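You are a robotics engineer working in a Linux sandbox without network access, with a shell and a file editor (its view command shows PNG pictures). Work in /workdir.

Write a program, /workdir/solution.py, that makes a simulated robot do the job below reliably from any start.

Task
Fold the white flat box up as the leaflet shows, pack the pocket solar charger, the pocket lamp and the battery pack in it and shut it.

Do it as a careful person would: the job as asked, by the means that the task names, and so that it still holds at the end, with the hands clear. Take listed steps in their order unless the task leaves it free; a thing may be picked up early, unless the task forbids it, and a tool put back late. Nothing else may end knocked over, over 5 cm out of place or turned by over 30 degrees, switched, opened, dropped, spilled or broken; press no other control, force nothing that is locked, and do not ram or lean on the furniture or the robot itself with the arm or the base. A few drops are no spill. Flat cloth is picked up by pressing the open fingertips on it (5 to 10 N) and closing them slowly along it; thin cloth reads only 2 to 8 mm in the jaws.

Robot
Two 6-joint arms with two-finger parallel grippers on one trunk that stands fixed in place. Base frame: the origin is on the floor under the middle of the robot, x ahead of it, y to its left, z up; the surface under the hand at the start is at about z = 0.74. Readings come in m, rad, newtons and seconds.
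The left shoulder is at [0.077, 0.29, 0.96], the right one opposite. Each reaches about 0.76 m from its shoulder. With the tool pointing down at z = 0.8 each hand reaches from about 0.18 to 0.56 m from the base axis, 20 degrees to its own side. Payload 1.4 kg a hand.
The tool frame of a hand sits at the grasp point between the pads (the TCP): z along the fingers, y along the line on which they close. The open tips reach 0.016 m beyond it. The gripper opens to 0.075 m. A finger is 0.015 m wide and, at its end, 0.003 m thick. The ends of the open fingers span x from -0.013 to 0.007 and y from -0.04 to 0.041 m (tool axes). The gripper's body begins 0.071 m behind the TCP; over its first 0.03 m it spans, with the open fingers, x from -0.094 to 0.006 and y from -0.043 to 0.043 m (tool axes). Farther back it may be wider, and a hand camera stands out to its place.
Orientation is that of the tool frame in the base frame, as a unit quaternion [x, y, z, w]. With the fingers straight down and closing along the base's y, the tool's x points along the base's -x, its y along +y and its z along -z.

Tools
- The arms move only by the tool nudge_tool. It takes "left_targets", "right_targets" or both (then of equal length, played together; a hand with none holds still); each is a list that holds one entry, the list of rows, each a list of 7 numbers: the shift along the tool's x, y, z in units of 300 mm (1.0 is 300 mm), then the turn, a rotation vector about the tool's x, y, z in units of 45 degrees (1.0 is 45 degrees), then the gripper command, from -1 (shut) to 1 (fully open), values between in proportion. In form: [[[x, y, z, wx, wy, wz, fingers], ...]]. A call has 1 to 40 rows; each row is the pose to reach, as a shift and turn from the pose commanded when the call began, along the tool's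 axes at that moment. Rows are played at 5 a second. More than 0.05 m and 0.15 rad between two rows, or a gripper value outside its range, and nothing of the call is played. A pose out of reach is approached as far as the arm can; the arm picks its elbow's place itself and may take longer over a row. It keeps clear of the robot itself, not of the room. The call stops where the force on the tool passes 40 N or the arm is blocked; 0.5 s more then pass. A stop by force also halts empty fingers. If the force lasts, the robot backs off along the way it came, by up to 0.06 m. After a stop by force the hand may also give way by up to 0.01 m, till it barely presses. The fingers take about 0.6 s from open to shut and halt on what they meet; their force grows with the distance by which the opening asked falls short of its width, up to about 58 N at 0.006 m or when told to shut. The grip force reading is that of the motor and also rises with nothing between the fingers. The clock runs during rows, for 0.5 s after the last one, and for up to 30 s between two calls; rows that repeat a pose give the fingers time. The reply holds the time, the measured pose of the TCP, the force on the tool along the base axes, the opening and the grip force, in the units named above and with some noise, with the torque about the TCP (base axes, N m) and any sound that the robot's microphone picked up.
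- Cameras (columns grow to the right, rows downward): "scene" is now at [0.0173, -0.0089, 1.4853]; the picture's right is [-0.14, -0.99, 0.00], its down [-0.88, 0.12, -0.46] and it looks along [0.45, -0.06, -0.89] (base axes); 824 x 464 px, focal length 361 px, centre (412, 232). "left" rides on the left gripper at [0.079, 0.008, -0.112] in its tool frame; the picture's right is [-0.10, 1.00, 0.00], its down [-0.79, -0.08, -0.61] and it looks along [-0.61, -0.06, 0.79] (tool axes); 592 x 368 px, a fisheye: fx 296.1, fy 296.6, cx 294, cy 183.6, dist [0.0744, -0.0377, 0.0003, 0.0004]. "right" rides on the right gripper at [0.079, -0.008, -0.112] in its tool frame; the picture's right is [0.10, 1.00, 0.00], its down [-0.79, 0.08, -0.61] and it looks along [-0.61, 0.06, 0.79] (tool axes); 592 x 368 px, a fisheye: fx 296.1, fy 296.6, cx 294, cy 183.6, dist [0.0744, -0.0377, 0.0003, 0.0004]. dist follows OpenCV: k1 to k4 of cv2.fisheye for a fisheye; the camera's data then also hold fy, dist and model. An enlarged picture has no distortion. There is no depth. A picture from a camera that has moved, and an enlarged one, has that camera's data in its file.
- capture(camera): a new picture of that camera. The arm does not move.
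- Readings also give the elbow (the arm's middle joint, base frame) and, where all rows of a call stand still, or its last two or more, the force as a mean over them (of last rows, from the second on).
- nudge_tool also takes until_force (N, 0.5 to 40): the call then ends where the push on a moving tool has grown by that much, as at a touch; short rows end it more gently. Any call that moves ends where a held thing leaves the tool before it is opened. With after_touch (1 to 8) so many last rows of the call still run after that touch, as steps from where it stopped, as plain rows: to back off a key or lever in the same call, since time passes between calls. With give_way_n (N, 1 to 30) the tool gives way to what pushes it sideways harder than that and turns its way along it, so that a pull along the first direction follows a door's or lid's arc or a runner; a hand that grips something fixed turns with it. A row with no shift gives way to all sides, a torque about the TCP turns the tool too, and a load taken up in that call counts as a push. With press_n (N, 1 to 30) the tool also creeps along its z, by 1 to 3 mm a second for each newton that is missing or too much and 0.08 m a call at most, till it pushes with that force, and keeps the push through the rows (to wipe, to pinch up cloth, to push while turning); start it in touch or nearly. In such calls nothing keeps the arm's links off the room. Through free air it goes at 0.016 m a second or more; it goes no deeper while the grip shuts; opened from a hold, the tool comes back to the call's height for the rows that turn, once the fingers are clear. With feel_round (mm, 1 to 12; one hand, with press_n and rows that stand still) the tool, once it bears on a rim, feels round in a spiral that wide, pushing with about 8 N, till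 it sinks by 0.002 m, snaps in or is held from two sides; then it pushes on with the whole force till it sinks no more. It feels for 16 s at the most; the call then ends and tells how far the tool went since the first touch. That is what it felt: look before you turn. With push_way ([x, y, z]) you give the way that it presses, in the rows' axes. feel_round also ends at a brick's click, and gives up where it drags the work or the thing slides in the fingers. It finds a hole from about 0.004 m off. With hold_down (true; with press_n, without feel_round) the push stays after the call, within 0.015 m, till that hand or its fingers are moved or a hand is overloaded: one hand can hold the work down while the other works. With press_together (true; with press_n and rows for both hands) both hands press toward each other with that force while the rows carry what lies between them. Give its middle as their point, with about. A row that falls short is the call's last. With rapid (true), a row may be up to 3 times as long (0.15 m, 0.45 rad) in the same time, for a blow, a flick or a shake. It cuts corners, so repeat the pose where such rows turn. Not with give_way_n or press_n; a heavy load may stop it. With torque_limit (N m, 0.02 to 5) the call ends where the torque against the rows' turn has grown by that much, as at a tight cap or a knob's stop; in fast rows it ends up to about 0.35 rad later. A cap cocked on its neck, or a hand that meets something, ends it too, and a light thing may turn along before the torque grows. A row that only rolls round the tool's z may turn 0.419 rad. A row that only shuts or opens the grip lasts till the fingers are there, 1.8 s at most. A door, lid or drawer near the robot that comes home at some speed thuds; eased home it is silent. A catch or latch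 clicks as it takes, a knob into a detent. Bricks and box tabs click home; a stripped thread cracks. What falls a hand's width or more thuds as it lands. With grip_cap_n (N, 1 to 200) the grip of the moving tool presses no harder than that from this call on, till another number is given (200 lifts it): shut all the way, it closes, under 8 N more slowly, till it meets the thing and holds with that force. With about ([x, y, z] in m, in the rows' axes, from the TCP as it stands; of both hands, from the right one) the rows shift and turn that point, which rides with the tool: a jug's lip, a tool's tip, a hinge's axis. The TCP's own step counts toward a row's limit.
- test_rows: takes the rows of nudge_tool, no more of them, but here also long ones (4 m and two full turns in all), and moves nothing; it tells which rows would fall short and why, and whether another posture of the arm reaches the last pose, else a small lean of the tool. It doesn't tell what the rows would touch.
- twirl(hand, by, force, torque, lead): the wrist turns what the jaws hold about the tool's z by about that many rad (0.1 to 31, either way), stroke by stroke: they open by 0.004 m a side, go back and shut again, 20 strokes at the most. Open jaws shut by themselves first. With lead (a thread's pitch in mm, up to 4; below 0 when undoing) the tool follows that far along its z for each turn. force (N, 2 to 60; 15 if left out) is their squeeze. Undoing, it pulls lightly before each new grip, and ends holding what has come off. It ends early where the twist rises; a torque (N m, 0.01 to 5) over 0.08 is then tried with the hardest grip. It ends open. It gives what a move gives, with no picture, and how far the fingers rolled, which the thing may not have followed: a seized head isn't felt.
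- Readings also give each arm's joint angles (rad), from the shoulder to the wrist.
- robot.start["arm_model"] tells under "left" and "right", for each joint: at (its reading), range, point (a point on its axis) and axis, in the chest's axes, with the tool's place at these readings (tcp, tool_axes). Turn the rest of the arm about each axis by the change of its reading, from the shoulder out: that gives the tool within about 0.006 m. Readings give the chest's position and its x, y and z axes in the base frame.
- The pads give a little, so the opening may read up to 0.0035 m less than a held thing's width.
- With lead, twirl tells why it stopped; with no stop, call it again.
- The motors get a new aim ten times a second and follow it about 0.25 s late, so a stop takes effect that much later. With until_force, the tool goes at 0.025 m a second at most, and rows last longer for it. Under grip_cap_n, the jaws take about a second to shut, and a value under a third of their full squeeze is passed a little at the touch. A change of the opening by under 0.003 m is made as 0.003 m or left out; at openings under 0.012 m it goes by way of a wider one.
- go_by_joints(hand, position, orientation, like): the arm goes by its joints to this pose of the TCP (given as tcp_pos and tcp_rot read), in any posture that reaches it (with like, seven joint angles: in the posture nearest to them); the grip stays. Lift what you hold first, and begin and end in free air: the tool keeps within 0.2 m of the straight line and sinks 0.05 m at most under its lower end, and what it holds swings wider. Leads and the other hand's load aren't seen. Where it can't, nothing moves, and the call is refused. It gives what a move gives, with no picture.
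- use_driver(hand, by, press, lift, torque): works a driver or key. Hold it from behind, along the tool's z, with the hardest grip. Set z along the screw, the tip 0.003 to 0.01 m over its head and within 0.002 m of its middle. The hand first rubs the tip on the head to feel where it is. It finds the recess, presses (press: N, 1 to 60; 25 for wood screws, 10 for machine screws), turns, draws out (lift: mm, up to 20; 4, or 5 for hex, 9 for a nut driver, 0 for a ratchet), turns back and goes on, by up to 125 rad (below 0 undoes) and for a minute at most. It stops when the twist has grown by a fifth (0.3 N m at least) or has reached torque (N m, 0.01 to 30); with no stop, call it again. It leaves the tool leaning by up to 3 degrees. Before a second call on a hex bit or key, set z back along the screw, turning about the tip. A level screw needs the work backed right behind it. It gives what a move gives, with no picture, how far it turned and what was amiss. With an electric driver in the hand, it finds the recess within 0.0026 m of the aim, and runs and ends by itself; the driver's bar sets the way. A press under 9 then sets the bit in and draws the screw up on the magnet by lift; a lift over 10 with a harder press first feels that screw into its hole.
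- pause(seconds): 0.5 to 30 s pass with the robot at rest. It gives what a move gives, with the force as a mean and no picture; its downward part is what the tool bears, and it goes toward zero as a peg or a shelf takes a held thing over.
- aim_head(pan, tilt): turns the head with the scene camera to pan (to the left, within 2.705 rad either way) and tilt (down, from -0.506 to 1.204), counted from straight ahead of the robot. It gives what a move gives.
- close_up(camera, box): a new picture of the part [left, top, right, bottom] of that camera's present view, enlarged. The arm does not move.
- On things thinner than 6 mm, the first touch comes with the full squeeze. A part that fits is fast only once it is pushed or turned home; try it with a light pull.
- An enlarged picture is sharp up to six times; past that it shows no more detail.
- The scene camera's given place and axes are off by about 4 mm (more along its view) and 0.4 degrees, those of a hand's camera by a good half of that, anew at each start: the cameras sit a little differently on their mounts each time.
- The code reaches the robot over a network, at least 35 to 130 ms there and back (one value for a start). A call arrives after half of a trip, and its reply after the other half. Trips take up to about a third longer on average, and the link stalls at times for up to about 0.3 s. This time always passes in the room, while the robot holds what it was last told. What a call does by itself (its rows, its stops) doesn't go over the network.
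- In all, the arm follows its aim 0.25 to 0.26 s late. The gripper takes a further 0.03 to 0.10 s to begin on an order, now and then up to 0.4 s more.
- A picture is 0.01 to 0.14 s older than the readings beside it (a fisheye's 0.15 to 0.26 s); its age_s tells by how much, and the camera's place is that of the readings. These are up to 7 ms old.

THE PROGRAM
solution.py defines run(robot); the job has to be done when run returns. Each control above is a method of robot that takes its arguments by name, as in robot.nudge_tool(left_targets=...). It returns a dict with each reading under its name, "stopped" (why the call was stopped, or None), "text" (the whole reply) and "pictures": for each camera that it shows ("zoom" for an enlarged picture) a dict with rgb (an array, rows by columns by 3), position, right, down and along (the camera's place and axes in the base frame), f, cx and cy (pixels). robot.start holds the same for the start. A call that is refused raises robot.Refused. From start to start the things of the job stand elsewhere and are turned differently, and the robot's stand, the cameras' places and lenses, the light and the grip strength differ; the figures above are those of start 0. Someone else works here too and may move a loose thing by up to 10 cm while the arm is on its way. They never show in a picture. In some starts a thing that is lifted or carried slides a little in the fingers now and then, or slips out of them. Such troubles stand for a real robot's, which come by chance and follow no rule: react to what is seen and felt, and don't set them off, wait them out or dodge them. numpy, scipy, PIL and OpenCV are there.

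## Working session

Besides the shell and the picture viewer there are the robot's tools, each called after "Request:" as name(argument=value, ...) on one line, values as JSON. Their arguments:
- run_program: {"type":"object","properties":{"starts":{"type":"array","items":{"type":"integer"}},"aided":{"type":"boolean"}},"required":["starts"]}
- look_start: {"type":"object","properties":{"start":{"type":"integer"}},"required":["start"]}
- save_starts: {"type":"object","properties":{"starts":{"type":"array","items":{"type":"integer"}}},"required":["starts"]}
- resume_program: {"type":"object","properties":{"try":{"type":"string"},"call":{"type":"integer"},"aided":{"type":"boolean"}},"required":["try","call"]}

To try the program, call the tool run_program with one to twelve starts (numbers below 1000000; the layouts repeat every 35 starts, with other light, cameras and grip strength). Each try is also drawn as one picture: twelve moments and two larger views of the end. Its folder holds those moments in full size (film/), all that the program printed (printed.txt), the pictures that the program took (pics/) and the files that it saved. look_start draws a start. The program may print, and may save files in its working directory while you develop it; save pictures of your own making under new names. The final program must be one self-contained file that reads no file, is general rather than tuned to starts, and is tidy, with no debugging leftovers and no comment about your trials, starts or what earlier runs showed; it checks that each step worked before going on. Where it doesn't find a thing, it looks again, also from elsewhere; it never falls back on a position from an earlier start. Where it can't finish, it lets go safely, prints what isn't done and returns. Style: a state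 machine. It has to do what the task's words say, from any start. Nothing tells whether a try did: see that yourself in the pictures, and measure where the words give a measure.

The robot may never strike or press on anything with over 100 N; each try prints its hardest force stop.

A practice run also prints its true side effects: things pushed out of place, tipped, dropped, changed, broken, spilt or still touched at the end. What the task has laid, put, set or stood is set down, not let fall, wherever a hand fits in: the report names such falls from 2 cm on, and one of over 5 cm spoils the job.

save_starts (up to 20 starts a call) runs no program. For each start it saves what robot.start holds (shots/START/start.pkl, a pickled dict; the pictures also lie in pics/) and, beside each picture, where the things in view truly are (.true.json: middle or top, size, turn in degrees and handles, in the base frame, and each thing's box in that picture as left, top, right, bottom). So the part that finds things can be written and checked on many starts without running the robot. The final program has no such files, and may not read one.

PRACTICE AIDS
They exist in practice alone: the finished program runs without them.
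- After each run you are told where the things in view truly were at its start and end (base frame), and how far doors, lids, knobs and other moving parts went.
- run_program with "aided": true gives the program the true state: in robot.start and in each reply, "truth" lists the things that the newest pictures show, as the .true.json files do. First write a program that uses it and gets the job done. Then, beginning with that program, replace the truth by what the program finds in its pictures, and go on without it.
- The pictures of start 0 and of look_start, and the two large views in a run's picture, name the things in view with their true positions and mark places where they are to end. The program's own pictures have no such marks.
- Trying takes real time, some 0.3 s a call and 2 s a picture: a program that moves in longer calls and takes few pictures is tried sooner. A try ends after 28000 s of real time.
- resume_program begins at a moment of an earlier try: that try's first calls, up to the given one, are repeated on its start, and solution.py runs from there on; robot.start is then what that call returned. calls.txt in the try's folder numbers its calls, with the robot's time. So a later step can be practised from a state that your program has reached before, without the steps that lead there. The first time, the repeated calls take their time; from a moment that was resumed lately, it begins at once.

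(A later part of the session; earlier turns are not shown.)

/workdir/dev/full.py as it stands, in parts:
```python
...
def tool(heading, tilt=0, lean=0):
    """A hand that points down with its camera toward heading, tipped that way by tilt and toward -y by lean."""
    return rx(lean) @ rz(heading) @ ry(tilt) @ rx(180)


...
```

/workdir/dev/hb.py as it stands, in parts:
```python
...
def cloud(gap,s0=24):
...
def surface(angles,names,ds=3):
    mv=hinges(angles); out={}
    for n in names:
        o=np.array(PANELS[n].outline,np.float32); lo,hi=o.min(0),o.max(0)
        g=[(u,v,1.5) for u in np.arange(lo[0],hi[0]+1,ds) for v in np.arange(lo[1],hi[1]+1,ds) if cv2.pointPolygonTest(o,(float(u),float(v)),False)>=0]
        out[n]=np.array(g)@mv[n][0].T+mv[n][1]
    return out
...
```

Request:
resume_program(try="105_start63", call=326, aided=true)

```text
start 63: the program ran to its end; ended at 810 s after 30 calls; force stops 0; side effects: none; picture: runs/106_start63/film.png
truly, at the start (base frame, m): white flat box middle [0.378, -0.088, 0.741], turned -90.0 degrees; pocket solar charger middle [0.356, 0.105, 0.748], turned 56.0 degrees; white flat box inside top [0.38, -0.088, 0.743], turned -90.0 degrees; pocket lamp middle [0.453, 0.107, 0.749], turned -126.0 degrees; battery pack middle [0.548, 0.113, 0.749], turned -26.0 degrees; white flat box front wall middle [0.299, -0.088, 0.741], turned to -0.0 degrees (shut 90.0, open 0.0); white flat box wall top middle [0.273, -0.088, 0.741], turned to -0.0 degrees (shut 90.0, open 0.0); white flat box inner wall middle [0.248, -0.088, 0.741], turned to -0.0 degrees (shut 90.0, open 0.0); white flat box right front ear middle [0.297, -0.207, 0.741], turned to -0.0 degrees (shut 90.0, open 0.0);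 white flat box right side middle [0.378, -0.207, 0.741], turned to 0.0 degrees (shut 90.0, open 0.0); white flat box left front ear middle [0.297, 0.031, 0.741], turned to -0.0 degrees (shut 90.0, open 0.0); white flat box back wall middle [0.458, -0.088, 0.741], turned to -0.0 degrees (shut 90.0, open 0.0); white flat box left side middle [0.378, 0.031, 0.741], turned to 0.0 degrees (shut 90.0, open 0.0); white flat box right back ear middle [0.457, -0.207, 0.741], turned to 0.0 degrees (shut 90.0, open 0.0); white flat box left back ear middle [0.457, 0.031, 0.741], turned to 0.0 degrees (shut 90.0, open 0.0); white flat box lid middle [0.532, -0.088, 0.741], turned to -0.0 degrees (shut 90.0, open 0.0)
truly, at the end (base frame, m): white flat box middle [0.399, 0.038, 0.836], turned 167.0 degrees; pocket solar charger middle [0.504, -0.053, 0.748], turned 6.0 degrees; white flat box inside top [0.4, 0.036, 0.836], turned 167.0 degrees; pocket lamp middle [0.416, 0.031, 0.798], turned 167.0 degrees; battery pack middle [0.428, 0.044, 0.763], turned 167.0 degrees; red plug middle [0.277, -0.782, 0.746], turned 0.0 degrees; white flat box lid flap middle [0.465, -0.146, 0.858], turned to 78.1 degrees (shut 90.0, open 0.0); white flat box right lid wing middle [0.419, -0.096, 0.95], turned to 55.5 degrees (shut 90.0, open 0.0); box leaflet middle [0.644, -0.478, 0.873], turned -90.0 degrees; white flat box lid middle [0.427, -0.104, 0.848], turned to -0.9 degrees (shut 90.0, open 0.0); white flat box front wall middle [0.433, 0.088, 0.84], turned to 89.4 degrees (shut 90.0, open 0.0); white flat box inner wall middle [0.433, 0.081, 0.841], turned to 98.5 degrees (shut 90.0, open 0.0); green plug middle [0.307, -0.847, 0.746], turned 0.0 degrees; white flat box wall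 top middle [0.454, 0.08, 0.845], turned to 80.4 degrees (shut 90.0, open 0.0)
truly, parts that move: white flat box front wall turns from 90 (shut) to 0 (open) degrees: -0 at the start, -0 to 90.6 on the way, 89.4 at the end; white flat box wall top turns from 90 (shut) to 0 (open) degrees: -0 at the start, -0 to 81.3 on the way, 80.4 at the end; white flat box inner wall turns from 90 (shut) to 0 (open) degrees: -0 at the start, -0 to 100.6 on the way, 98.5 at the end; white flat box right front ear turns from 90 (shut) to 0 (open) degrees: -0 at the start, -0 to 90 on the way, 89.6 at the end; white flat box right side turns from 90 (shut) to 0 (open) degrees: 0 at the start, 0 to 89 on the way, 88.8 at the end; white flat box left front ear turns from 90 (shut) to 0 (open) degrees: -0 at the start, -0 to -0 on the way, -0 at the end; white flat box back wall turns from 90 (shut) to 0 (open) degrees: -0 at the start, -2.2 to 90.6 on the way, 39.4 at the end; white flat box left side turns from 90 (shut) to 0 (open) degrees: 0 at the start, 0 to 89 on the way, 88.6 at the end
choose (-1, 'right', 30, -8, 46) 19
 0 t748 l(-63 9 55) F(0 -1 1) w22.4 r(215 -0 50) F(-0 -0 0) w36.2 bw 0 lid 0 fl 78 
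 1 t750 l(-51 7 30) F(1 0 -9) w22.4 r(215 -0 50) F(1 -0 -0) w36.2 bw 0 lid 0 fl 78 
 2 t753 l(-51 7 30) F(0 1 -8) w22.4 r(209 -0 18) F(-0 -0 -1) w2.0 bw 0 lid 0 fl 78 
 STOP 334 stopped in row 7 (left hand): the held thing left the tool; the commanded pose is now the 
 3 t759 l(-58 9 15) F(-0 -0 -4) w21.8 r(152 -0 139) F(-4 -2 -0) w2.0 bw 0 lid 9 fl 93 box (-6 1 21) 0 21
 4 t764 l(-58 9 15) F(-1 0 -4) w22.0 r(175 -22 14) F(-1 -1 1) w0.0 bw -2 lid -2 fl 78 box (-6 -0 20) 0 20
 5 t770 l(-66 9 8) F(2 0 -4) w21.6 r(5 -85 96) F(-1 1 -1) w61.6 bw 35 lid 7 fl 78 box (-35 -20 51) -24 55
 6 t776 l(4 122 80) F(1 -0 4) w8.6 r(6 -92 92) F(0 1 0) w61.6 bw 60 lid 9 fl 78 box (-12 66 58) -87 19
 7 t778 l(-2 84 73) F(1 -5 4) w8.6 r(7 -49 105) F(-1 6 -2) w61.2 bw 91 lid 1 fl 78 box (-8 25 62) -71 20
 8 t781 l(-16 85 48) F(-0 -6 5) w8.6 r(-15 -45 85) F(-2 6 -4) w61.2 bw 91 lid 1 fl 78 box (-27 26 41) -75 22
 9 t782 l(-4 113 63) F(0 -1 4) w8.6 r(-10 -92 64) F(-0 -0 0) w61.6 bw 65 lid 3 fl 78 box (-20 57 42) -88 21
 10 t786 l(-91 34 73) F(12 1 5) w8.8 r(22 -91 63) F(-11 1 -4) w61.8 bw 55 lid -0 fl 78 box (-57 2 107) -26 51
 11 t789 l(-61 30 57) F(17 -3 6) w9.2 r(42 -106 58) F(-15 3 -4) w61.6 bw 55 lid -0 fl 78 box (-31 -3 94) -30 54
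 12 t790 l(-64 31 44) F(16 -3 6) w9.4 r(44 -110 49) F(-17 4 -4) w61.6 bw 56 lid -0 fl 78 box (-36 -4 81) -31 53
 13 t791 l(-65 32 36) F(16 -4 6) w9.6 r(48 -112 45) F(-17 3 -3) w61.6 bw 56 lid -0 fl 78 box (-37 -4 72) -31 53
 14 t792 l(-67 33 30) F(18 -0 4) w10.0 r(50 -115 43) F(-17 4 -6) w61.6 bw 57 lid -0 fl 78 box (-40 -6 65) -33 52
 15 t798 r(-28 -89 49) F(0 1 -1) w61.6 bw 39 lid -1 fl 78 box (-65 -2 86) -27 62
 16 t801 r(-3 -109 17) F(-1 -0 -0) w61.6 bw 39 lid -1 fl 78 box (-72 -17 76) -27 51
 17 t803 r(-2 -87 118) F(0 1 1) w61.6 bw 39 lid -1 fl 78 box (-63 2 89) -28 66
end t0  fw 89 wt 80 iw 98 rfe 90 rs 89 lfe 90 bw 39 ls 89 rbe 88 lbe 87 rw 56 lw 54 fl 78 box (-54 20 96) -28 78
CK shut call 356
```

```bash
cd /workdir/dev; cat > h2.py <<'E'
from hb import *
LID=['lid','flap','left wing','right wing']
def lidcheck(p,R,gap=3):
    c=cloud(gap,0)@R.T+p; t=cKDTree(c); out=[]
    for a in (15,25,30,36,42):
        A=dict(A3,**{'back wall':90,'lid':a,'flap':78,'left wing':55,'right wing':55})
        out.append(round(min(t.query(s)[0].min() for s in surface(A,LID).values())))
    return out,'front',round(min(t.query(s)[0].min() for s in surface(A3,FW).values())),'low',c[:,2].min().round()
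for t in (40,46,52):
  for u,z in ((-25,36),(-18,36),(-12,36),(-12,32),(-5,32)): print(t,u,z,*lidcheck(vec(u,96.5,z),tool(180,t)))
E
python3 h2.py
```

```text
40 -25 36 [9, 5, 3, 1, 0] front 5 low 32.0
40 -18 36 [7, 3, 1, 1, 1] front 11 low 32.0
40 -12 36 [5, 1, 1, 1, 1] front 15 low 32.0
40 -12 32 [4, 1, 1, 1, 1] front 13 low 28.0
40 -5 32 [2, 1, 1, 0, 1] front 18 low 28.0
46 -25 36 [17, 9, 6, 4, 3] front 3 low 31.0
46 -18 36 [11, 6, 4, 1, 1] front 8 low 31.0
46 -12 36 [8, 5, 3, 1, 1] front 12 low 31.0
46 -12 32 [8, 4, 2, 1, 1] front 9 low 27.0
46 -5 32 [6, 2, 1, 1, 1] front 14 low 27.0
52 -25 36 [27, 12, 10, 7, 5] front 2 low 30.0
52 -18 36 [21, 9, 7, 4, 2] front 4 low 30.0
52 -12 36 [15, 7, 6, 3, 1] front 8 low 30.0
52 -12 32 [16, 7, 6, 3, 1] front 5 low 26.0
52 -5 32 [10, 5, 3, 1, 0] front 9 low 26.0
```

```bash
cd /workdir; ls; ls parts dev; wc -l parts/*.py; ls runs | tail -5
```

```text
dev
parts
pics
runs
shots
solution.py
start0
tab.py
dev:
__pycache__
bot1.py
bot2.py
build.py
c1.py
cal1.py
cal2.py
cal3.py
chk.py
ck
core.py
dv.py
e1.py
e10.py
e11.py
e12.py
e13.py
e14.py
e15.py
e16.py
e17.py
e18.py
e19.py
e2.py
e20.py
e21.py
e22.py
e23.py
e24.py
e25.py
e26.py
e27.py
e28.py
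e29.py
e3.py
e30.py
e31.py
e32.py
e33.py
e34.py
e35.py
e36.py
e37.py
e38.py
e39.py
e4.py
e40.py
e41.py
e42.py
e43.py
e44.py
e45.py
e46.py
e47.py
e48.py
e49.py
e5.py
e50.py
e51.py
e52.py
e53.py
e54.py
e55.py
e56.py
e57.py
e58.py
e59.py
e6.py
e60.py
e61.py
e62.py
e7.py
e8.py
e9.py
fric.py
full.py
g1.py
geo.py
h1.py
h2.py
hb.py
hz.py
ik.py
kin0.py
lib0.py
m2.py
m3.py
m4.py
m5.py
maps.py
model0.py
mont.py
plan1.py
plan2.py
pr1.py
qerr.py
rays.py
rays2.py
reach.py
rect.py
sk.py
stiff.py
survey.py

parts:
10_base.py
15_box.py
20_skills.py
25_play.py
30_plan.py
  355 parts/10_base.py
   59 parts/15_box.py
  278 parts/20_skills.py
   83 parts/25_play.py
   54 parts/30_plan.py
  829 total
102_start63
103_start63
104_start63
105_start63
106_start63
```

```bash
cd /workdir; cat parts/20_skills.py
```

```text
# ---------------------------------------------------------------------------------------------------- the skills
# A skill is a list of beats in the frame of the box. One hand works and the other may hold.

class Beat:
    """Ways for the working and the holding hand, played together, and what follows them.

    step: the longest stride. settle: the hands are in free air and correct their place. wait: seconds for a crease
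    to take its set. jaws: the least and the most that the moved hand's jaws must read. leave: that hand goes to rest.
    until_click: left out once both tabs have been heard.
    """

    def __init__(self, work=(), hold=(), step=45, settle=False, wait=0, jaws=None, leave=False, until_click=False):
        self.ways = ([Way(*w) for w in work], [Way(*w) for w in hold])
        self.step, self.settle, self.wait, self.jaws, self.leave = step, settle, wait, jaws, leave
        self.until_click = until_click

    def but(self, work, hold):
        return Beat(work, hold, self.step, self.settle, self.wait, self.jaws, self.leave, self.until_click)


def within(frame, beats):
    return [b.but(*map(frame.ways, b.ways)) for b in beats]


def on_side(side, beats):
    """Skills are written for the box's right side (-1) and mirrored for its left (1)."""
    return within(Frame(0, 0, 0, side), beats)


def by_holder(beats):
    return [b.but(*b.ways[::-1]) for b in beats]


def still(rows, gap=None, force=(0, 0, 0)):
    return [(None, None, gap, force)] * rows


def drop(R, gap):
    """How far the lowest corner of the fingers lies under their middle."""
    return -min(R[2] @ (x, y, 0) for x in (-13, 7) for y in (-gap / 2 - 3, gap / 2 + 3))


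def set_of(bent):
    """The angle that a crease springs back to."""
    return 0.62 * (bent - 12)


CARD, DOUBLE_WALL, EAR = (1.0, 4.5), (8.1, 12.5), (36.8, 41)
LIGHTLY = 7.4

Grip = namedtuple("Grip", "take carry let")


def grip_on_side(side, grip):
    return Grip(on_side(side, grip.take), Frame(0, 0, 0, side).ways([grip.carry])[0], on_side(side, grip.let))


def ear_grip(R):
    """One fingertip slides over the flat back wall until it drops into the slit, then the jaws take the ear."""
    def finger(v, z):
        return vec(74, v - 27.3, z) + low

    low, p = up(drop(R, 0)), vec(74, -119.8, drop(R, 0))
    take = [Beat([(finger(-92, 90), rx(-2) @ R, 52), (finger(-92, 14),)], settle=True),
            Beat([(finger(-92, 4),), (finger(-92, 3), None, None, up(-3))], step=4),
            Beat([(finger(-106, 1), None, None, (0, -1.5, -3))] * 2, step=1.5),
            Beat([(p - (0, 7, 0), R, 46, up(-7)), (p - (0, 4, 0), R, 41, up(-7))] + still(3, 35.5, up(-7)), jaws=EAR)]
    return Grip(take, Way(p + up(1), R, 35.5, up(-1)), [Beat([(p, None, 42), (), (), (p + up(90),)])])


def wall_grip(u, v, R, jaws):
    """A pinch on an upright wall of the tray."""
    p, shut = vec(u, v, 27), LIGHTLY * (jaws == DOUBLE_WALL)
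    take = [Beat([(p + up(70), R, 36), (p + up(32),)], settle=True), Beat([(p,)] + still(4, shut), step=16, jaws=jaws)]
    return Grip(take, Way(p + up(1.5), R, shut), [Beat([(p,), ()] + still(3, 36) + [(p + up(70),)])])


def ear_grips():
    return [grip_on_side(side, ear_grip(tool(heading, tilt)))
            for side in (-1, 1) for heading in (0, 180) for tilt in (8, 25)]


def side_grips(sides=(-1, 1), u=0):
    return [grip_on_side(side, wall_grip(u, -97, tool(heading, tilt), CARD))
            for side in sides for heading in (0, 180) for tilt in (5, 28)]


def front_grips():
    return [wall_grip(-53, v, tool(heading, tilt), DOUBLE_WALL)
            for v in (-60, 60) for heading in (-90, 90) for tilt in (5, 28)]


def pinch_fold(start, top, heading, tilt):
    """Bend a pinched panel, whose crease is the x axis and which lies toward -y when flat, and let it go."""
    def at(angle, gap=0, push=2):
        return (0, -16 * cosd(angle), 1.5 + 16 * sind(angle)), tool(heading, tilt, 90 - angle), gap, up(-push)

    def arc(a, b):
        return np.linspace(a, b, int(abs(b - a) / 15) + 2)[1:]

    rest = set_of(top) + 2
    return [Beat([at(a) for a in arc(start, top)], wait=2.5),
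            Beat([at(a, 0, 1) for a in arc(top, rest)] + [at(rest, 0, 0), at(rest, 30, 0), ()]
                 + [((0, -60 * cosd(rest), 60 * sind(rest)),), ((0, -60 * cosd(rest), 100),)])]


def fold_side(heading, tilt, holder, prise):
    """Prise a side up by its back ear and then, with the floor held down, push it far enough over to stand."""
    floor, crease, R = vec(-30, 55, 3), vec(0, -96.5, 1.5), tool(heading, tilt, 35)
    grip, low = ear_grip(tool(heading, tilt)), 5 + drop(R, 0)

    def rolled(a, gap=grip.carry.gap, back=0):
        return crease + rx(-a) @ (grip.carry.p - crease + up(back - 1)), rx(-a) @ grip.carry.R, gap, up(-1)

    def pushed(a, push):
        n = vec(0, sind(a), cosd(a))
        return crease + 33 * vec(0, -cosd(a), sind(a)) - 4.5 * n, R, 0, push * n

    holder = ry(tilt * cosd(heading)) @ rx(-22) @ tool(holder)
    beats = [Beat((), [(floor + (0, 30, 95), holder, 0), (floor + up(12),)], settle=True),
             Beat((), [(floor,), (floor, None, 0, (0, -2, -12))], step=4)]
    if prise:
        beats = (grip.take + [Beat([rolled(a) for a in (0, 13, 26, 39, 52)], wait=1.5), Beat([rolled(36), rolled(22)])]
                 + beats + [Beat([rolled(22, 42)] * 3 + [rolled(22, 42, 55)])])
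    return beats + [
        Beat([((0, -160, 85), tool(heading, tilt, 15), 0), ((0, -160, low), R)], settle=True),
        Beat([((0, -131, low),)] + [pushed(a, 3) for a in range(30, 140, 15)] + [pushed(150, p) for p in (7, 11, 14)],
             step=12, wait=4.5),
        Beat([pushed(a, 0) for a in (145, 120, 90)] + [((0, -125, 40),), ((0, -125, 95), tool(heading, tilt, 15))],
             [(floor,), (floor,), (floor + (0, 30, 95),)], step=25)]


def fold_ears(grip, angles, tilt):
    """With the other side held, take each ear by its faces and turn it round its crease. End -1 is the front."""
    beats = by_holder(grip.take + [Beat([(*grip.carry[:3], up(-5))])])
    for end, start in angles.items():
        def at(a, gap, z=27):
            along = vec(end * cosd(a), sind(a), 0)
            return vec(end * 53.2, -97, z) + 36 * along, tool(90 + end * (90 + a), tilt), gap

        beats += [Beat([at(start, 40, 90), at(start, 40, 58)], settle=True),
                  Beat([at(start, 40)] + still(4, 0), step=16, jaws=CARD),
                  Beat([at(a, 0) for a in np.linspace(start, 152, 14)[1:]], wait=4),
                  Beat([at(a, 0) for a in (136, 120, 105, 90)] + [at(90, 24)] * 3 + [at(90, 24, 90)])]
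    return beats + by_holder(grip.let)


def roll_front(grip, tilt, press):
    """Raise the front wall, roll its top and the inner wall over the ears and squeeze the tabs up to their slots."""
    def hand(lean):
        return ry(-lean) @ tool(-90, tilt)

    def raised(a, r=78):
        n = vec(sind(a), 0, cosd(a))
        return vec(-56.5 - r * cosd(a), 0, 1.5 + r * sind(a)) - 4 * n, hand(30), 0, 3 * n

    def far_finger(p, lean, force, gap=44):
        return vec(*p) - (gap / 2 + 1.5) * vec(cosd(lean), 0, sind(lean)), hand(lean), gap, force

    def rolled(a, lean, push, gap=44):
        n = vec(cosd(a), 0, -sind(a))
        return far_finger(vec(-55 + 32 * sind(a), 0, 48 + 32 * cosd(a)) - 3 * n, lean, push * n - (3 * (a > 60), 0, 0), gap)

    def seat(gap):
        return [Beat([((-53, 0, low + 7), None, 15)] + still(3, gap, up(2)), until_click=True),
                Beat([((-53, 0, low - 4), None, gap, up(-12))] * 3, until_click=True)]

    floor, holder = vec(9, 0, 3) + 12 * unit(press[:, 0] * (1, 1, 0)), ry(30) @ press
    graze, low = 3 + drop(hand(35), 0), 7 + drop(hand(0), 0)
    return by_holder(grip.take) + [
        Beat([((-180, -15, 100), hand(35), 0), ((-178, -15, 20),)], [(grip.carry.p + up(38),)], settle=True),
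        Beat([((-170, -15, graze),), ((-138, -10, graze),)], step=10),
        Beat((), [grip.carry], step=10)] + by_holder(grip.let) + within(Frame(5, 0, 0), [
            Beat((), [(floor + (15, 0, 85), holder, 0), (floor + up(10),)]),
            Beat((), [(floor,), (floor, None, 0, (-4, 0, -20))], step=4),
            Beat([raised(15, 80)] + [raised(a) for a in (30, 45, 60, 75, 88)], step=14),
            Beat([rolled(-10, 30, 3, gap) for gap in (10, 20, 32, 44)]),
            Beat([rolled(*x) for x in ((10, 28, 4.5), (30, 26, 5.5), (50, 24, 6), (70, 22, 6), (90, 20, 6), (90, 20, 6))],
                 step=6),
            Beat([far_finger((-22, 0, 35), 15, (-3, 0, -6))] * 2 + [far_finger((-21, 0, 20), 8, (-1, 0, -6))] * 2
                 + [far_finger((-18, 0, low), 2, up(-3))] * 2, step=6),
            Beat([((-50, 0, low), hand(0), 44, up(-3))], step=6),
            Beat([way for gap in (34, 26, 20, 15) for way in still(2, gap, up(-3))]),
            *[beat for gap in (10.5, 9.5, 6, 10, 9.2, 0, 10.4, 9.6, 8.8) for beat in seat(gap)],
            Beat(still(1, 9), jaws=DOUBLE_WALL),
            Beat([((-53, 0, low), None, 30)] * 3 + [((-53, 0, 100),)], [(floor,), (floor + (20, 0, 90),)])])


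def lock_front(R):
    """Press the wall's top until the tabs snap into their slots."""
    p = vec(-50, 0, 48) + R[:, 0] * (3, 3, 0)
    return [Beat([(p + up(50), R, 0), (p + up(14),)], settle=True),
            Beat([(p + up(2),)] + [(p, None, 0, (push / 12, 0, -push)) for push in (5, 10, 15, 20, 24)], step=4,
                 wait=1),
            Beat([(p,), (p + up(55),)])]


def fold_edge(grip, crease, top, heading, tilt):
    """One hand lifts the tray, so that the other gets a wing or the flap between its jaws and can bend it."""
    R = tool(heading, tilt, 42)
    low = 4.5 + drop(R, 54)
    beats = [Beat([((0, -62, 95), tool(heading, tilt, 20), 54), ((0, -58, low), R)], settle=True),
             Beat([((0, -12, low),)], step=12),
             Beat([(None, None, gap) for gap in (40, 28, 16, 0, 0)], jaws=(1, 16)),
             Beat([((0, -16 * sind(42), 1.5 + 16 * cosd(42)),)], step=8)]
    reach, slide, close, lower = within(crease, beats)
    return (by_holder(grip.take)
            + [reach.but(reach.ways[0], [(grip.carry.p + up(27),)]), slide, close,
               lower.but(lower.ways[0], [(grip.carry.p - up(2),)]), Beat((), grip.let[0].ways[0], leave=True)]
            + within(crease, pinch_fold(48, top, heading, tilt)))


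def on_lid(a, r, v, depth):
    """A point r from the lid's crease and depth under the lid, with the back wall up and the lid bent by a."""
    return vec(56.5, v, 46.5) + r * vec(-sind(a), 0, cosd(a)) + depth * into_lid(a)


def into_lid(a):
    return vec(-cosd(a), 0, -sind(a))


def astride(a, v, push, squeeze=0, pull=0, gap=62, roll=18):
    """One finger on the lid at v, the other down beside its right wing."""
    R = turn(np.radians(roll) * vec(sind(a), 0, -cosd(a))) @ tool(0, 55 - 0.6 * a)
    return on_lid(a, 66, v, -3) + R[:, 1] * gap / 2, R, gap, push * into_lid(a) + (-pull, squeeze, 0)


def shut_lid(flap, tilt, front_tilt, plate_lean):
    """Raise the back wall and the lid, squeeze the wings in between the sides, tuck the flap in and press."""
    back_crease, wall, front = vec(56.5, 0, 1.5), vec(-51, 10, 36), ry(-48) @ tool(-90, front_tilt)

    def behind(lean):
        return ry(lean) @ tool(-90, tilt)

    def by_flap(a, gap, out=0):
        p = vec(148.1, 0, 0) + (17 + out) * vec(cosd(flap), 0, sind(flap))
        return back_crease + ry(-a) @ p, behind(90 - flap - a), gap, ry(-a) @ up(1.5 * (a > 0))

    def under_lid(a):
        n = vec(-sind(a), 0, cosd(a))
        return back_crease + (110 * cosd(a), -25, 110 * sind(a)) - 5 * n, behind(40), 0, 1.5 * n

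    def plate(a, v, squeeze=0):
        R = turn(np.radians(np.interp(v, (95, 118), (18, 2))) * vec(-sind(a), 0, cosd(a))) @ tool(180, plate_lean)
        return on_lid(a, 62, v, 18), R, 0, (0, -squeeze, 0)

    def tuck(a, bend, push, r=24, clear=3):
        out = a + 90 + bend
        n = vec(-sind(out), 0, cosd(out))
        return on_lid(a, 103, 25, 0) + r * vec(cosd(out), 0, sind(out)) - clear * n, front, 0, push * n

    away = vec(-0.5, 0, 0.85)
    return [
        Beat([(by_flap(0, 36, 45)[0] + up(40), behind(90 - flap), 36), by_flap(0, 36, 34)],
             [(wall + 75 * away, front, 22), (wall + 24 * away,)], settle=True),
        Beat((), [(wall,), (wall, None, None, (3, 0, -10))], step=6),
        Beat([by_flap(0, 36)] + [by_flap(0, 0)] * 4, jaws=CARD),
        Beat([by_flap(a, 0) for a in (12, 24, 36, 50)], step=30, wait=1.5),
        Beat([by_flap(36, 0), by_flap(26, 0)] + [by_flap(26, 36)] * 3 + [by_flap(26, 36, 45)]
             + [((250, -25, 140), behind(30), 0), ((250, -25, 14), behind(40)), ((180, -25, 14),)], step=35),
        Beat([under_lid(a) for a in (15, 30, 45, 60, 75, 90)]
             + [(on_lid(a, 66, -35, -3), behind(40), 0, 2 * into_lid(a)) for a in (12, 25)]
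             + [astride(35, -52, 2.5, gap=gap) for gap in (0, 20, 40, 62)], step=20),
        Beat((), [(wall,), (wall + 40 * away,), ((-85, 70, 90), None, 0), ((-50, 124, 100), plate(35, 118)[1]), plate(35, 118)],
             settle=True),
        Beat([astride(35, -40, 2.5, 2)] + [astride(35, -29, 2.5, 5)] * 2, [plate(35, 107, 2)] + [plate(35, 95, 5)] * 2,
             step=6),
        Beat([astride(a, -29, 3, 5, 1) for a in (45, 54, 62, 62)], [plate(a, 95, 5) for a in (45, 54, 62, 62)], step=4),
        Beat([astride(62, -40, 3.5), astride(62, -52, 3.5)], [plate(62, 107), plate(62, 118)], step=10),
        Beat((), [((-55, 120, 110),), ((-110, 25, 110), front), tuck(59, 72, 0, clear=20)]),
        Beat([astride(61, -52, 3.5, pull=1)], [tuck(59, *x) for x in ((80, 0), (95, 1.5), (110, 2.5), (118, 3), (118, 3))],
             step=4),
        *[Beat([astride(a, -52, 5, pull=2)], [tuck(a - 2, 115, 3, r)], step=4) for a, r in ((68, 24), (73, 24), (79, 20))],
        Beat((), [((-80, 25, 64),), ((-100, 25, 120),)], leave=True),
        Beat([astride(85, -52, 5), astride(90, -52, 8), astride(90, -52, 10)], step=6, wait=1),
        Beat([astride(90, -52, 0), ((0, -85, 120),)], step=20)]
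```

```bash
cd /workdir; cat parts/10_base.py
```

```text
"""Fold a flat mailer box, pack three things in it and shut it.

Lengths are in millimetres, angles in degrees and forces in newtons unless a name says otherwise. Places are in
the robot's base frame, with z counted from the table top. The box has its own frame: u runs from the middle of
its floor toward the lid, and v to the left of that.
"""
import itertools
import re
from collections import namedtuple

import cv2
import numpy as np
from scipy import ndimage, optimize, sparse
from scipy.sparse.csgraph import dijkstra
from scipy.spatial.transform import Rotation

TABLE = np.array([0, 0, 740.0])
HANDS = ("left", "right")
OTHER = {"left": "right", "right": "left"}


class Trouble(Exception):
    """A step did not go as planned."""


# ---------------------------------------------------------------------------------------------------- geometry

def vec(*a):
    return np.array(a, float)


def unit(v):
    return np.asarray(v, float) / np.linalg.norm(v)


def turn(rotvec):
    return cv2.Rodrigues(np.asarray(rotvec, float))[0]


def turn_of(matrix):
    return Rotation.from_matrix(matrix).as_rotvec()


def rx(degrees):
    return turn([np.radians(degrees), 0, 0])


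def ry(degrees):
    return turn([0, np.radians(degrees), 0])


def rz(degrees):
    return turn([0, 0, np.radians(degrees)])


def cosd(degrees):
    return np.cos(np.radians(degrees))


def sind(degrees):
    return np.sin(np.radians(degrees))


def wrap(degrees):
    return (degrees + 180) % 360 - 180


def up(height):
    return vec(0, 0, height)


MIRROR = np.diag([1.0, -1.0, 1.0])
TIP = up(16)


def tool(heading, tilt=0, lean=0):
    """A hand that points down with its camera toward heading, tipped that way by tilt and toward -y by lean."""
    return rx(lean) @ rz(heading) @ ry(tilt) @ rx(180)


Way = namedtuple("Way", "p R gap force", defaults=(None, None, None, (0, 0, 0)))
Way.__doc__ = "Fingertip place, hand orientation, opening and push. None keeps the former value."


def follow(last, way):
    return Way(*(old if new is None else np.asarray(new, float) for old, new in zip(last, way)))


class Frame:
    """A place on the table with a heading. With side = 1 its y axis is mirrored."""

    def __init__(self, x, y, yaw, side=-1):
        self.pose = vec(x, y, yaw)
        self.origin = vec(x, y, 0)
        self.flip = MIRROR if side > 0 else np.eye(3)
        self.axes = rz(yaw) @ self.flip

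    def outer(self, p):
        return self.origin + np.asarray(p, float) @ self.axes.T

    def inner(self, p):
        return (p - self.origin) @ self.axes

    def ways(self, ways):
        return [Way(None if w.p is None else self.outer(w.p), None if w.R is None else self.axes @ w.R @ self.flip,
                    w.gap, self.axes @ vec(*w.force)) for w in ways]


def spins(poses):
    """The rotation matrices of many poses (x, y, yaw)."""
    return Rotation.from_rotvec(np.radians(poses[:, 2:]) * up(1)).as_matrix()


def placed(poses, points):
    """The points of a frame, for many poses of that frame."""
    return np.asarray(points, float) @ spins(poses).transpose(0, 2, 1) + (poses * (1, 1, 0))[:, None]


# ---------------------------------------------------------------------------------------------------- the arms

class Arm:
    """One arm: its kinematics, the errors of its readings, what it was last told and what it last read."""

    JOINTS = [0, 1, 3, 4, 5, 6]
    STIFFNESS = vec(80, 80, 80, 10, 10, 10) * 1000
    FRICTION = vec(3.5, 5, 3, 3.5, 4, 3.5) / 1000

    def __init__(self, name, start):
        model = start["arm_model"][name]
        chest = np.array(start["chest position"]) * 1000 - TABLE
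        self.name, self.side = name, 1 if name == "left" else -1
        self.home = np.array(model["at"])[self.JOINTS]
        self.points = np.array(model["point"])[self.JOINTS] * 1000 + chest
        self.axes = np.array([unit(a) for a in np.array(model["axis"])[self.JOINTS]])
        self.limits = np.array(model["range"])[self.JOINTS]
        self.tcp = np.array(model["tcp"]) * 1000 + chest
        u, _, v = np.linalg.svd(np.array(model["tool_axes"]).T)
        self.tool = u @ v
        self.errors = np.zeros(18)
        self.read(start)
        self.gap, self.parked = self.width, False
        self.restart()

    def read(self, reply):
        self.read_p = np.array(reply[self.name + "_tcp_pos"]) * 1000 - TABLE
        self.read_R = Rotation.from_quat(reply[self.name + "_tcp_rot"]).as_matrix()
        self.read_q = np.array(reply[self.name + "_joint angles"])[self.JOINTS]
        self.push = -np.array(reply[self.name + "_ft_force"])
        self.width = reply[self.name + "_grip_width"] * 1000

    def restart(self):
        """Take the measured pose as the commanded one, as the robot does after a stop."""
        self.told = (self.read_p, self.read_R)
        self.q = self.joints()
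        self.heading = np.zeros(6)
        self.aim = Way(*self.true_tip(self.q), self.gap, np.zeros(3))

    def anchor(self):
        """Commands are relative and drift: in free air, take up what the readings differ from the plan."""
        p, R = self.chain(self.q)[:2]
        self.told = (self.told[0] + 0.8 * (self.read_p - p), turn(0.8 * turn_of(self.read_R @ R.T)) @ self.told[1])

    def chain(self, q):
        R, t, points, axes = np.eye(3), np.zeros(3), [], []
        for point, axis, angle in zip(self.points, self.axes, q - self.home):
            points.append(R @ point + t)
            axes.append(R @ axis)
            step = turn(axis * angle)
            t, R = t + R @ (point - step @ point), R @ step
        return R @ self.tcp + t, R @ self.tool, np.array(points), np.array(axes)

    def inverse(self, p, R, q, offset=0):
        for _ in range(40):
            at, facing, points, axes = self.chain(q + offset)
            miss = np.r_[p - at, 200 * turn_of(R @ facing.T)]
            if np.linalg.norm(miss) < 0.02:
                break
            J = np.r_[np.cross(axes, at - points).T, 200 * axes.T]
            step = np.linalg.solve(J.T @ J + 10 * np.eye(6), J.T @ miss)
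            q = np.clip(q + step * min(1, 0.4 / abs(step).max()), *self.limits.T)
        return q, np.linalg.norm(miss)

    def joints(self):
        return self.inverse(self.read_p, self.read_R, self.read_q)[0]

    def true_tip(self, q, errors=None):
        """Errors: six joint offsets, shift and turn of the arm's foot, shift and turn of its camera."""
        e = self.errors if errors is None else errors
        p, R = self.chain(q + e[:6])[:2]
        mount, foot = turn(e[9:12]), self.points[0]
        return foot + e[6:9] + mount @ (p + R @ TIP - foot), mount @ R

    def tip(self):
        return self.true_tip(self.joints())

    def solve(self, p, R, q):
        e = self.errors
        mount, foot = turn(e[9:12]), self.points[0]
        return self.inverse(foot + mount.T @ (p - R @ TIP - e[6:9] - foot), mount.T @ R, q, e[:6])

    def plan(self, ways, step):
        """Commands that lead the fingertip through the ways, allowing for the joints' softness and friction."""
        commands, last, q, heading = [], self.aim, self.q, self.heading
        for way in ways:
            way = follow(last, way)
            spin = turn_of(last.R.T @ way.R)
            n = int(np.ceil(max(np.linalg.norm(way.p - last.p) / step, np.linalg.norm(spin) / 0.135,
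                                np.linalg.norm(way.force - last.force) / 5, 1) - 1e-9))
            for share in np.arange(1, n + 1) / n:
                p, force = last.p + share * (way.p - last.p), last.force + share * (way.force - last.force)
                before = q
                q, miss = self.solve(p, last.R @ turn(spin * share), q)
                if miss > (6 if share == 1 else 30):
                    raise Trouble("the %s hand cannot reach %s" % (self.name, p.round()))
                heading = np.clip(heading + (q - before) / self.FRICTION, -1, 1)
                at, R, points, axes = self.chain(q)
                lead = np.cross(axes, at + R @ TIP - points) @ force / self.STIFFNESS + heading * self.FRICTION
                commands.append((*self.chain(np.clip(q + lead, *self.limits.T))[:2], float(way.gap)))
            last = way
        return commands, (last, q, heading)

    def rows(self, commands):
        p, R = self.told
        return [[*map(float, R.T @ (q - p) / 300), *map(float, turn_of(R.T @ S) / (np.pi / 4)),
                 float(np.clip(gap / 37.5 - 1, -1, 1))] for q, S, gap in commands]

    def posture(self, p, R):
        """For many fingertip poses: the joints, the degrees left to their nearest limit, and the arm's corners."""
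        upper, fore, foot = 264, 252.3, self.points[0] + self.errors[6:9]
        wrist = p - R @ vec(44, 0, 182.3)
        swing = np.arctan2(wrist[..., 1] - foot[1], wrist[..., 0] - foot[0])
        out = np.stack([np.cos(swing), np.sin(swing), 0 * swing], -1)
        across = np.cross(up(1), out)
        pitch = np.arctan2((R[..., 2] * out).sum(-1), R[..., 2, 2]) % (2 * np.pi)
        link = out * np.sin(pitch)[..., None] + up(1) * np.cos(pitch)[..., None]
        pivot = np.cross(across, link)
        knuckle, shoulder = wrist - 74 * link, foot + 20 * out + up(40.9)
        span = knuckle - shoulder
        bend = np.arccos(np.clip(((span ** 2).sum(-1) - upper ** 2 - fore ** 2) / (2 * upper * fore), -1, 1))
        lift = (np.arctan2((span * out).sum(-1), span[..., 2])
                - np.arctan2(fore * np.sin(bend), upper + fore * np.cos(bend)))
        yaw = np.arccos(np.clip(-self.side * (R[..., 2] * across).sum(-1), -1, 1))
        roll = self.side * np.arctan2((R[..., 1] * pivot).sum(-1), (R[..., 0] * pivot).sum(-1))
        q = np.stack([-self.side * swing, lift, bend + 0.2405, pitch - lift - bend - 0.2405, yaw, roll], -1)
        q = q - self.errors[:6]
        room = np.minimum(np.minimum(q - self.limits[:, 0], self.limits[:, 1] - q).min(-1),
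                          np.minimum((bend - 0.35) / 2, lift + 0.45))
        elbow = shoulder + upper * (out * np.sin(lift)[..., None] + up(1) * np.cos(lift)[..., None])
        return q, np.degrees(room), (shoulder, elbow, knuckle, wrist, pivot)

    RADII = vec(9, 9, 15, 15, 3, 3, 3, 3, 38, 38, 33, 17, 10, 34, 34, 42, 36, 40, 45, 60, 50, 50, 55)
    FINGERS, BELOW_ELBOW = 4, 17

    def balls(self, p, R, gap, corners):
        """The middles of the balls that stand for the hand and the arm."""
        shoulder, elbow, knuckle, wrist, pivot = corners
        hand = vec((-3, gap / 2, -6), (-3, -gap / 2, -6), (-10, gap / 2, -32), (-10, -gap / 2, -32),
                   *itertools.product((3, -91), (-40, 40), (-90,)),
                   (-25, 0, -85), (-70, 0, -85), (-44, 0, -130), (85, 0, -136), (30, 0, -136))
        arm = [wrist + 10 * pivot, wrist - 45 * pivot] + [knuckle + k * (elbow - knuckle) for k in (0, .25, .5, .75)]
        arm += [elbow + k * (shoulder - elbow) for k in (0, .3, .6, .9)]
        return np.concatenate([p[..., None, :] + hand @ np.swapaxes(R, -1, -2), np.stack(arm, -2)], -2)

    def figure(self):
        """The balls as the arm stands now."""
        p, R = self.tip()
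        return self.balls(p, R, self.width, self.posture(p, R)[2])

    def rest(self):
        """A pose beside the table's middle, out of the head camera's view of it."""
        return Way(self.points[0] * (1, 1, 0) + vec(190, 165 * self.side, 190), tool(180 + 40 * self.side), 60)


def apart(a, b):
    """The room between two arms, given by their balls."""
    distance = np.linalg.norm(a[..., :, None, :] - b[..., None, :, :], axis=-1)
    return (distance - Arm.RADII - Arm.RADII[:, None]).min((-1, -2))


def between(a, b, share):
    return a[0] + share * (b[0] - a[0]), a[1] @ turn(share * turn_of(a[1].T @ b[1])), b[2]


def strides(a, b, longest):
    angle = np.linalg.norm(turn_of(a[1].T @ b[1]))
    return int(np.ceil(max(np.linalg.norm(b[0] - a[0]) / longest, angle * 330 / longest, 1)))


class Body:
    """Both arms behind one interface."""

    def __init__(self, robot):
        self.robot = robot
        self.arms = {h: Arm(h, robot.start) for h in HANDS}
        self.clicks = 0

    def call(self, name, **arguments):
        try:
            reply = getattr(self.robot, name)(**arguments)
        except self.robot.Refused as refusal:
            raise Trouble("%s was refused: %s" % (name, refusal))
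        if "left_tcp_pos" in reply:
            for arm in self.arms.values():
                arm.read(reply)
        self.clicks += sum(line.count("click") for line in reply["text"].split("\n") if "heard" in line)
        return reply

    def wait(self, seconds):
        self.call("pause", seconds=seconds)

    def settle(self, hands):
        for _ in range(2):
            for h in hands:
                self.arms[h].anchor()
            self.move({h: [Way()] for h in hands})

    def move(self, ways, step=45):
        """Lead the fingertips through their ways together. A hand without ways keeps its pose and its push."""
        plans = {h: self.arms[h].plan(w, step) for h, w in ways.items() if w}
        count = max(len(commands) for commands, _ in plans.values())
        standing = {h: (*arm.told, arm.gap) for h, arm in self.arms.items()}
        todo = {h: plans[h][0] + plans[h][0][-1:] * (count - len(plans[h][0])) for h in plans}
        stops = 0
        while count:
            rows, origin = {h: [] for h in todo}, []
            last = {h: self.arms[h].told for h in todo}
            for i in range(count):
                n = min(max(strides(last[h], todo[h][i], 9 if stops and not i else 49) for h in todo), 40)
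                far = max(np.linalg.norm(turn_of(self.arms[h].told[1].T @ todo[h][i][1])) for h in todo)
                if origin and (len(origin) + n > 40 or far > 2.9):
                    break
                for h in todo:
                    rows[h] += [between(last[h], todo[h][i], k / n) for k in range(1, n + 1)]
                    last[h] = todo[h][i]
                origin += [i] * n
            reply = self.call("nudge_tool", **{h + "_targets": [self.arms[h].rows(rows[h])] for h in rows})
            done = origin[-1] + 1
            for h in rows:
                self.arms[h].told, self.arms[h].gap = last[h][:2], last[h][2]
            short = max(map(float, re.findall(r"short by (\d+\.\d+) m", reply["text"])), default=0)
            if reply["stopped"] or short > 0.012:
                why = reply["stopped"] or "a pose was out of reach"
                stops += 0.15 if "left the tool" in why else 1 if "force on the tool" in why else 2
                if stops >= 2:
                    for arm in self.arms.values():
                        arm.restart()
                    raise Trouble(why)
                row = re.search(r"row (\d+)", why)
                done = origin[min(int(row.group(1)), len(origin)) - 1] if row else done - 1
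                for h, arm in self.arms.items():
                    arm.told = (arm.read_p, arm.read_R)
                    todo.setdefault(h, [standing[h]] * count)
            todo, count = {h: commands[done:] for h, commands in todo.items()}, count - done
        for h, (_, state) in plans.items():
            self.arms[h].aim, self.arms[h].q, self.arms[h].heading = state
```

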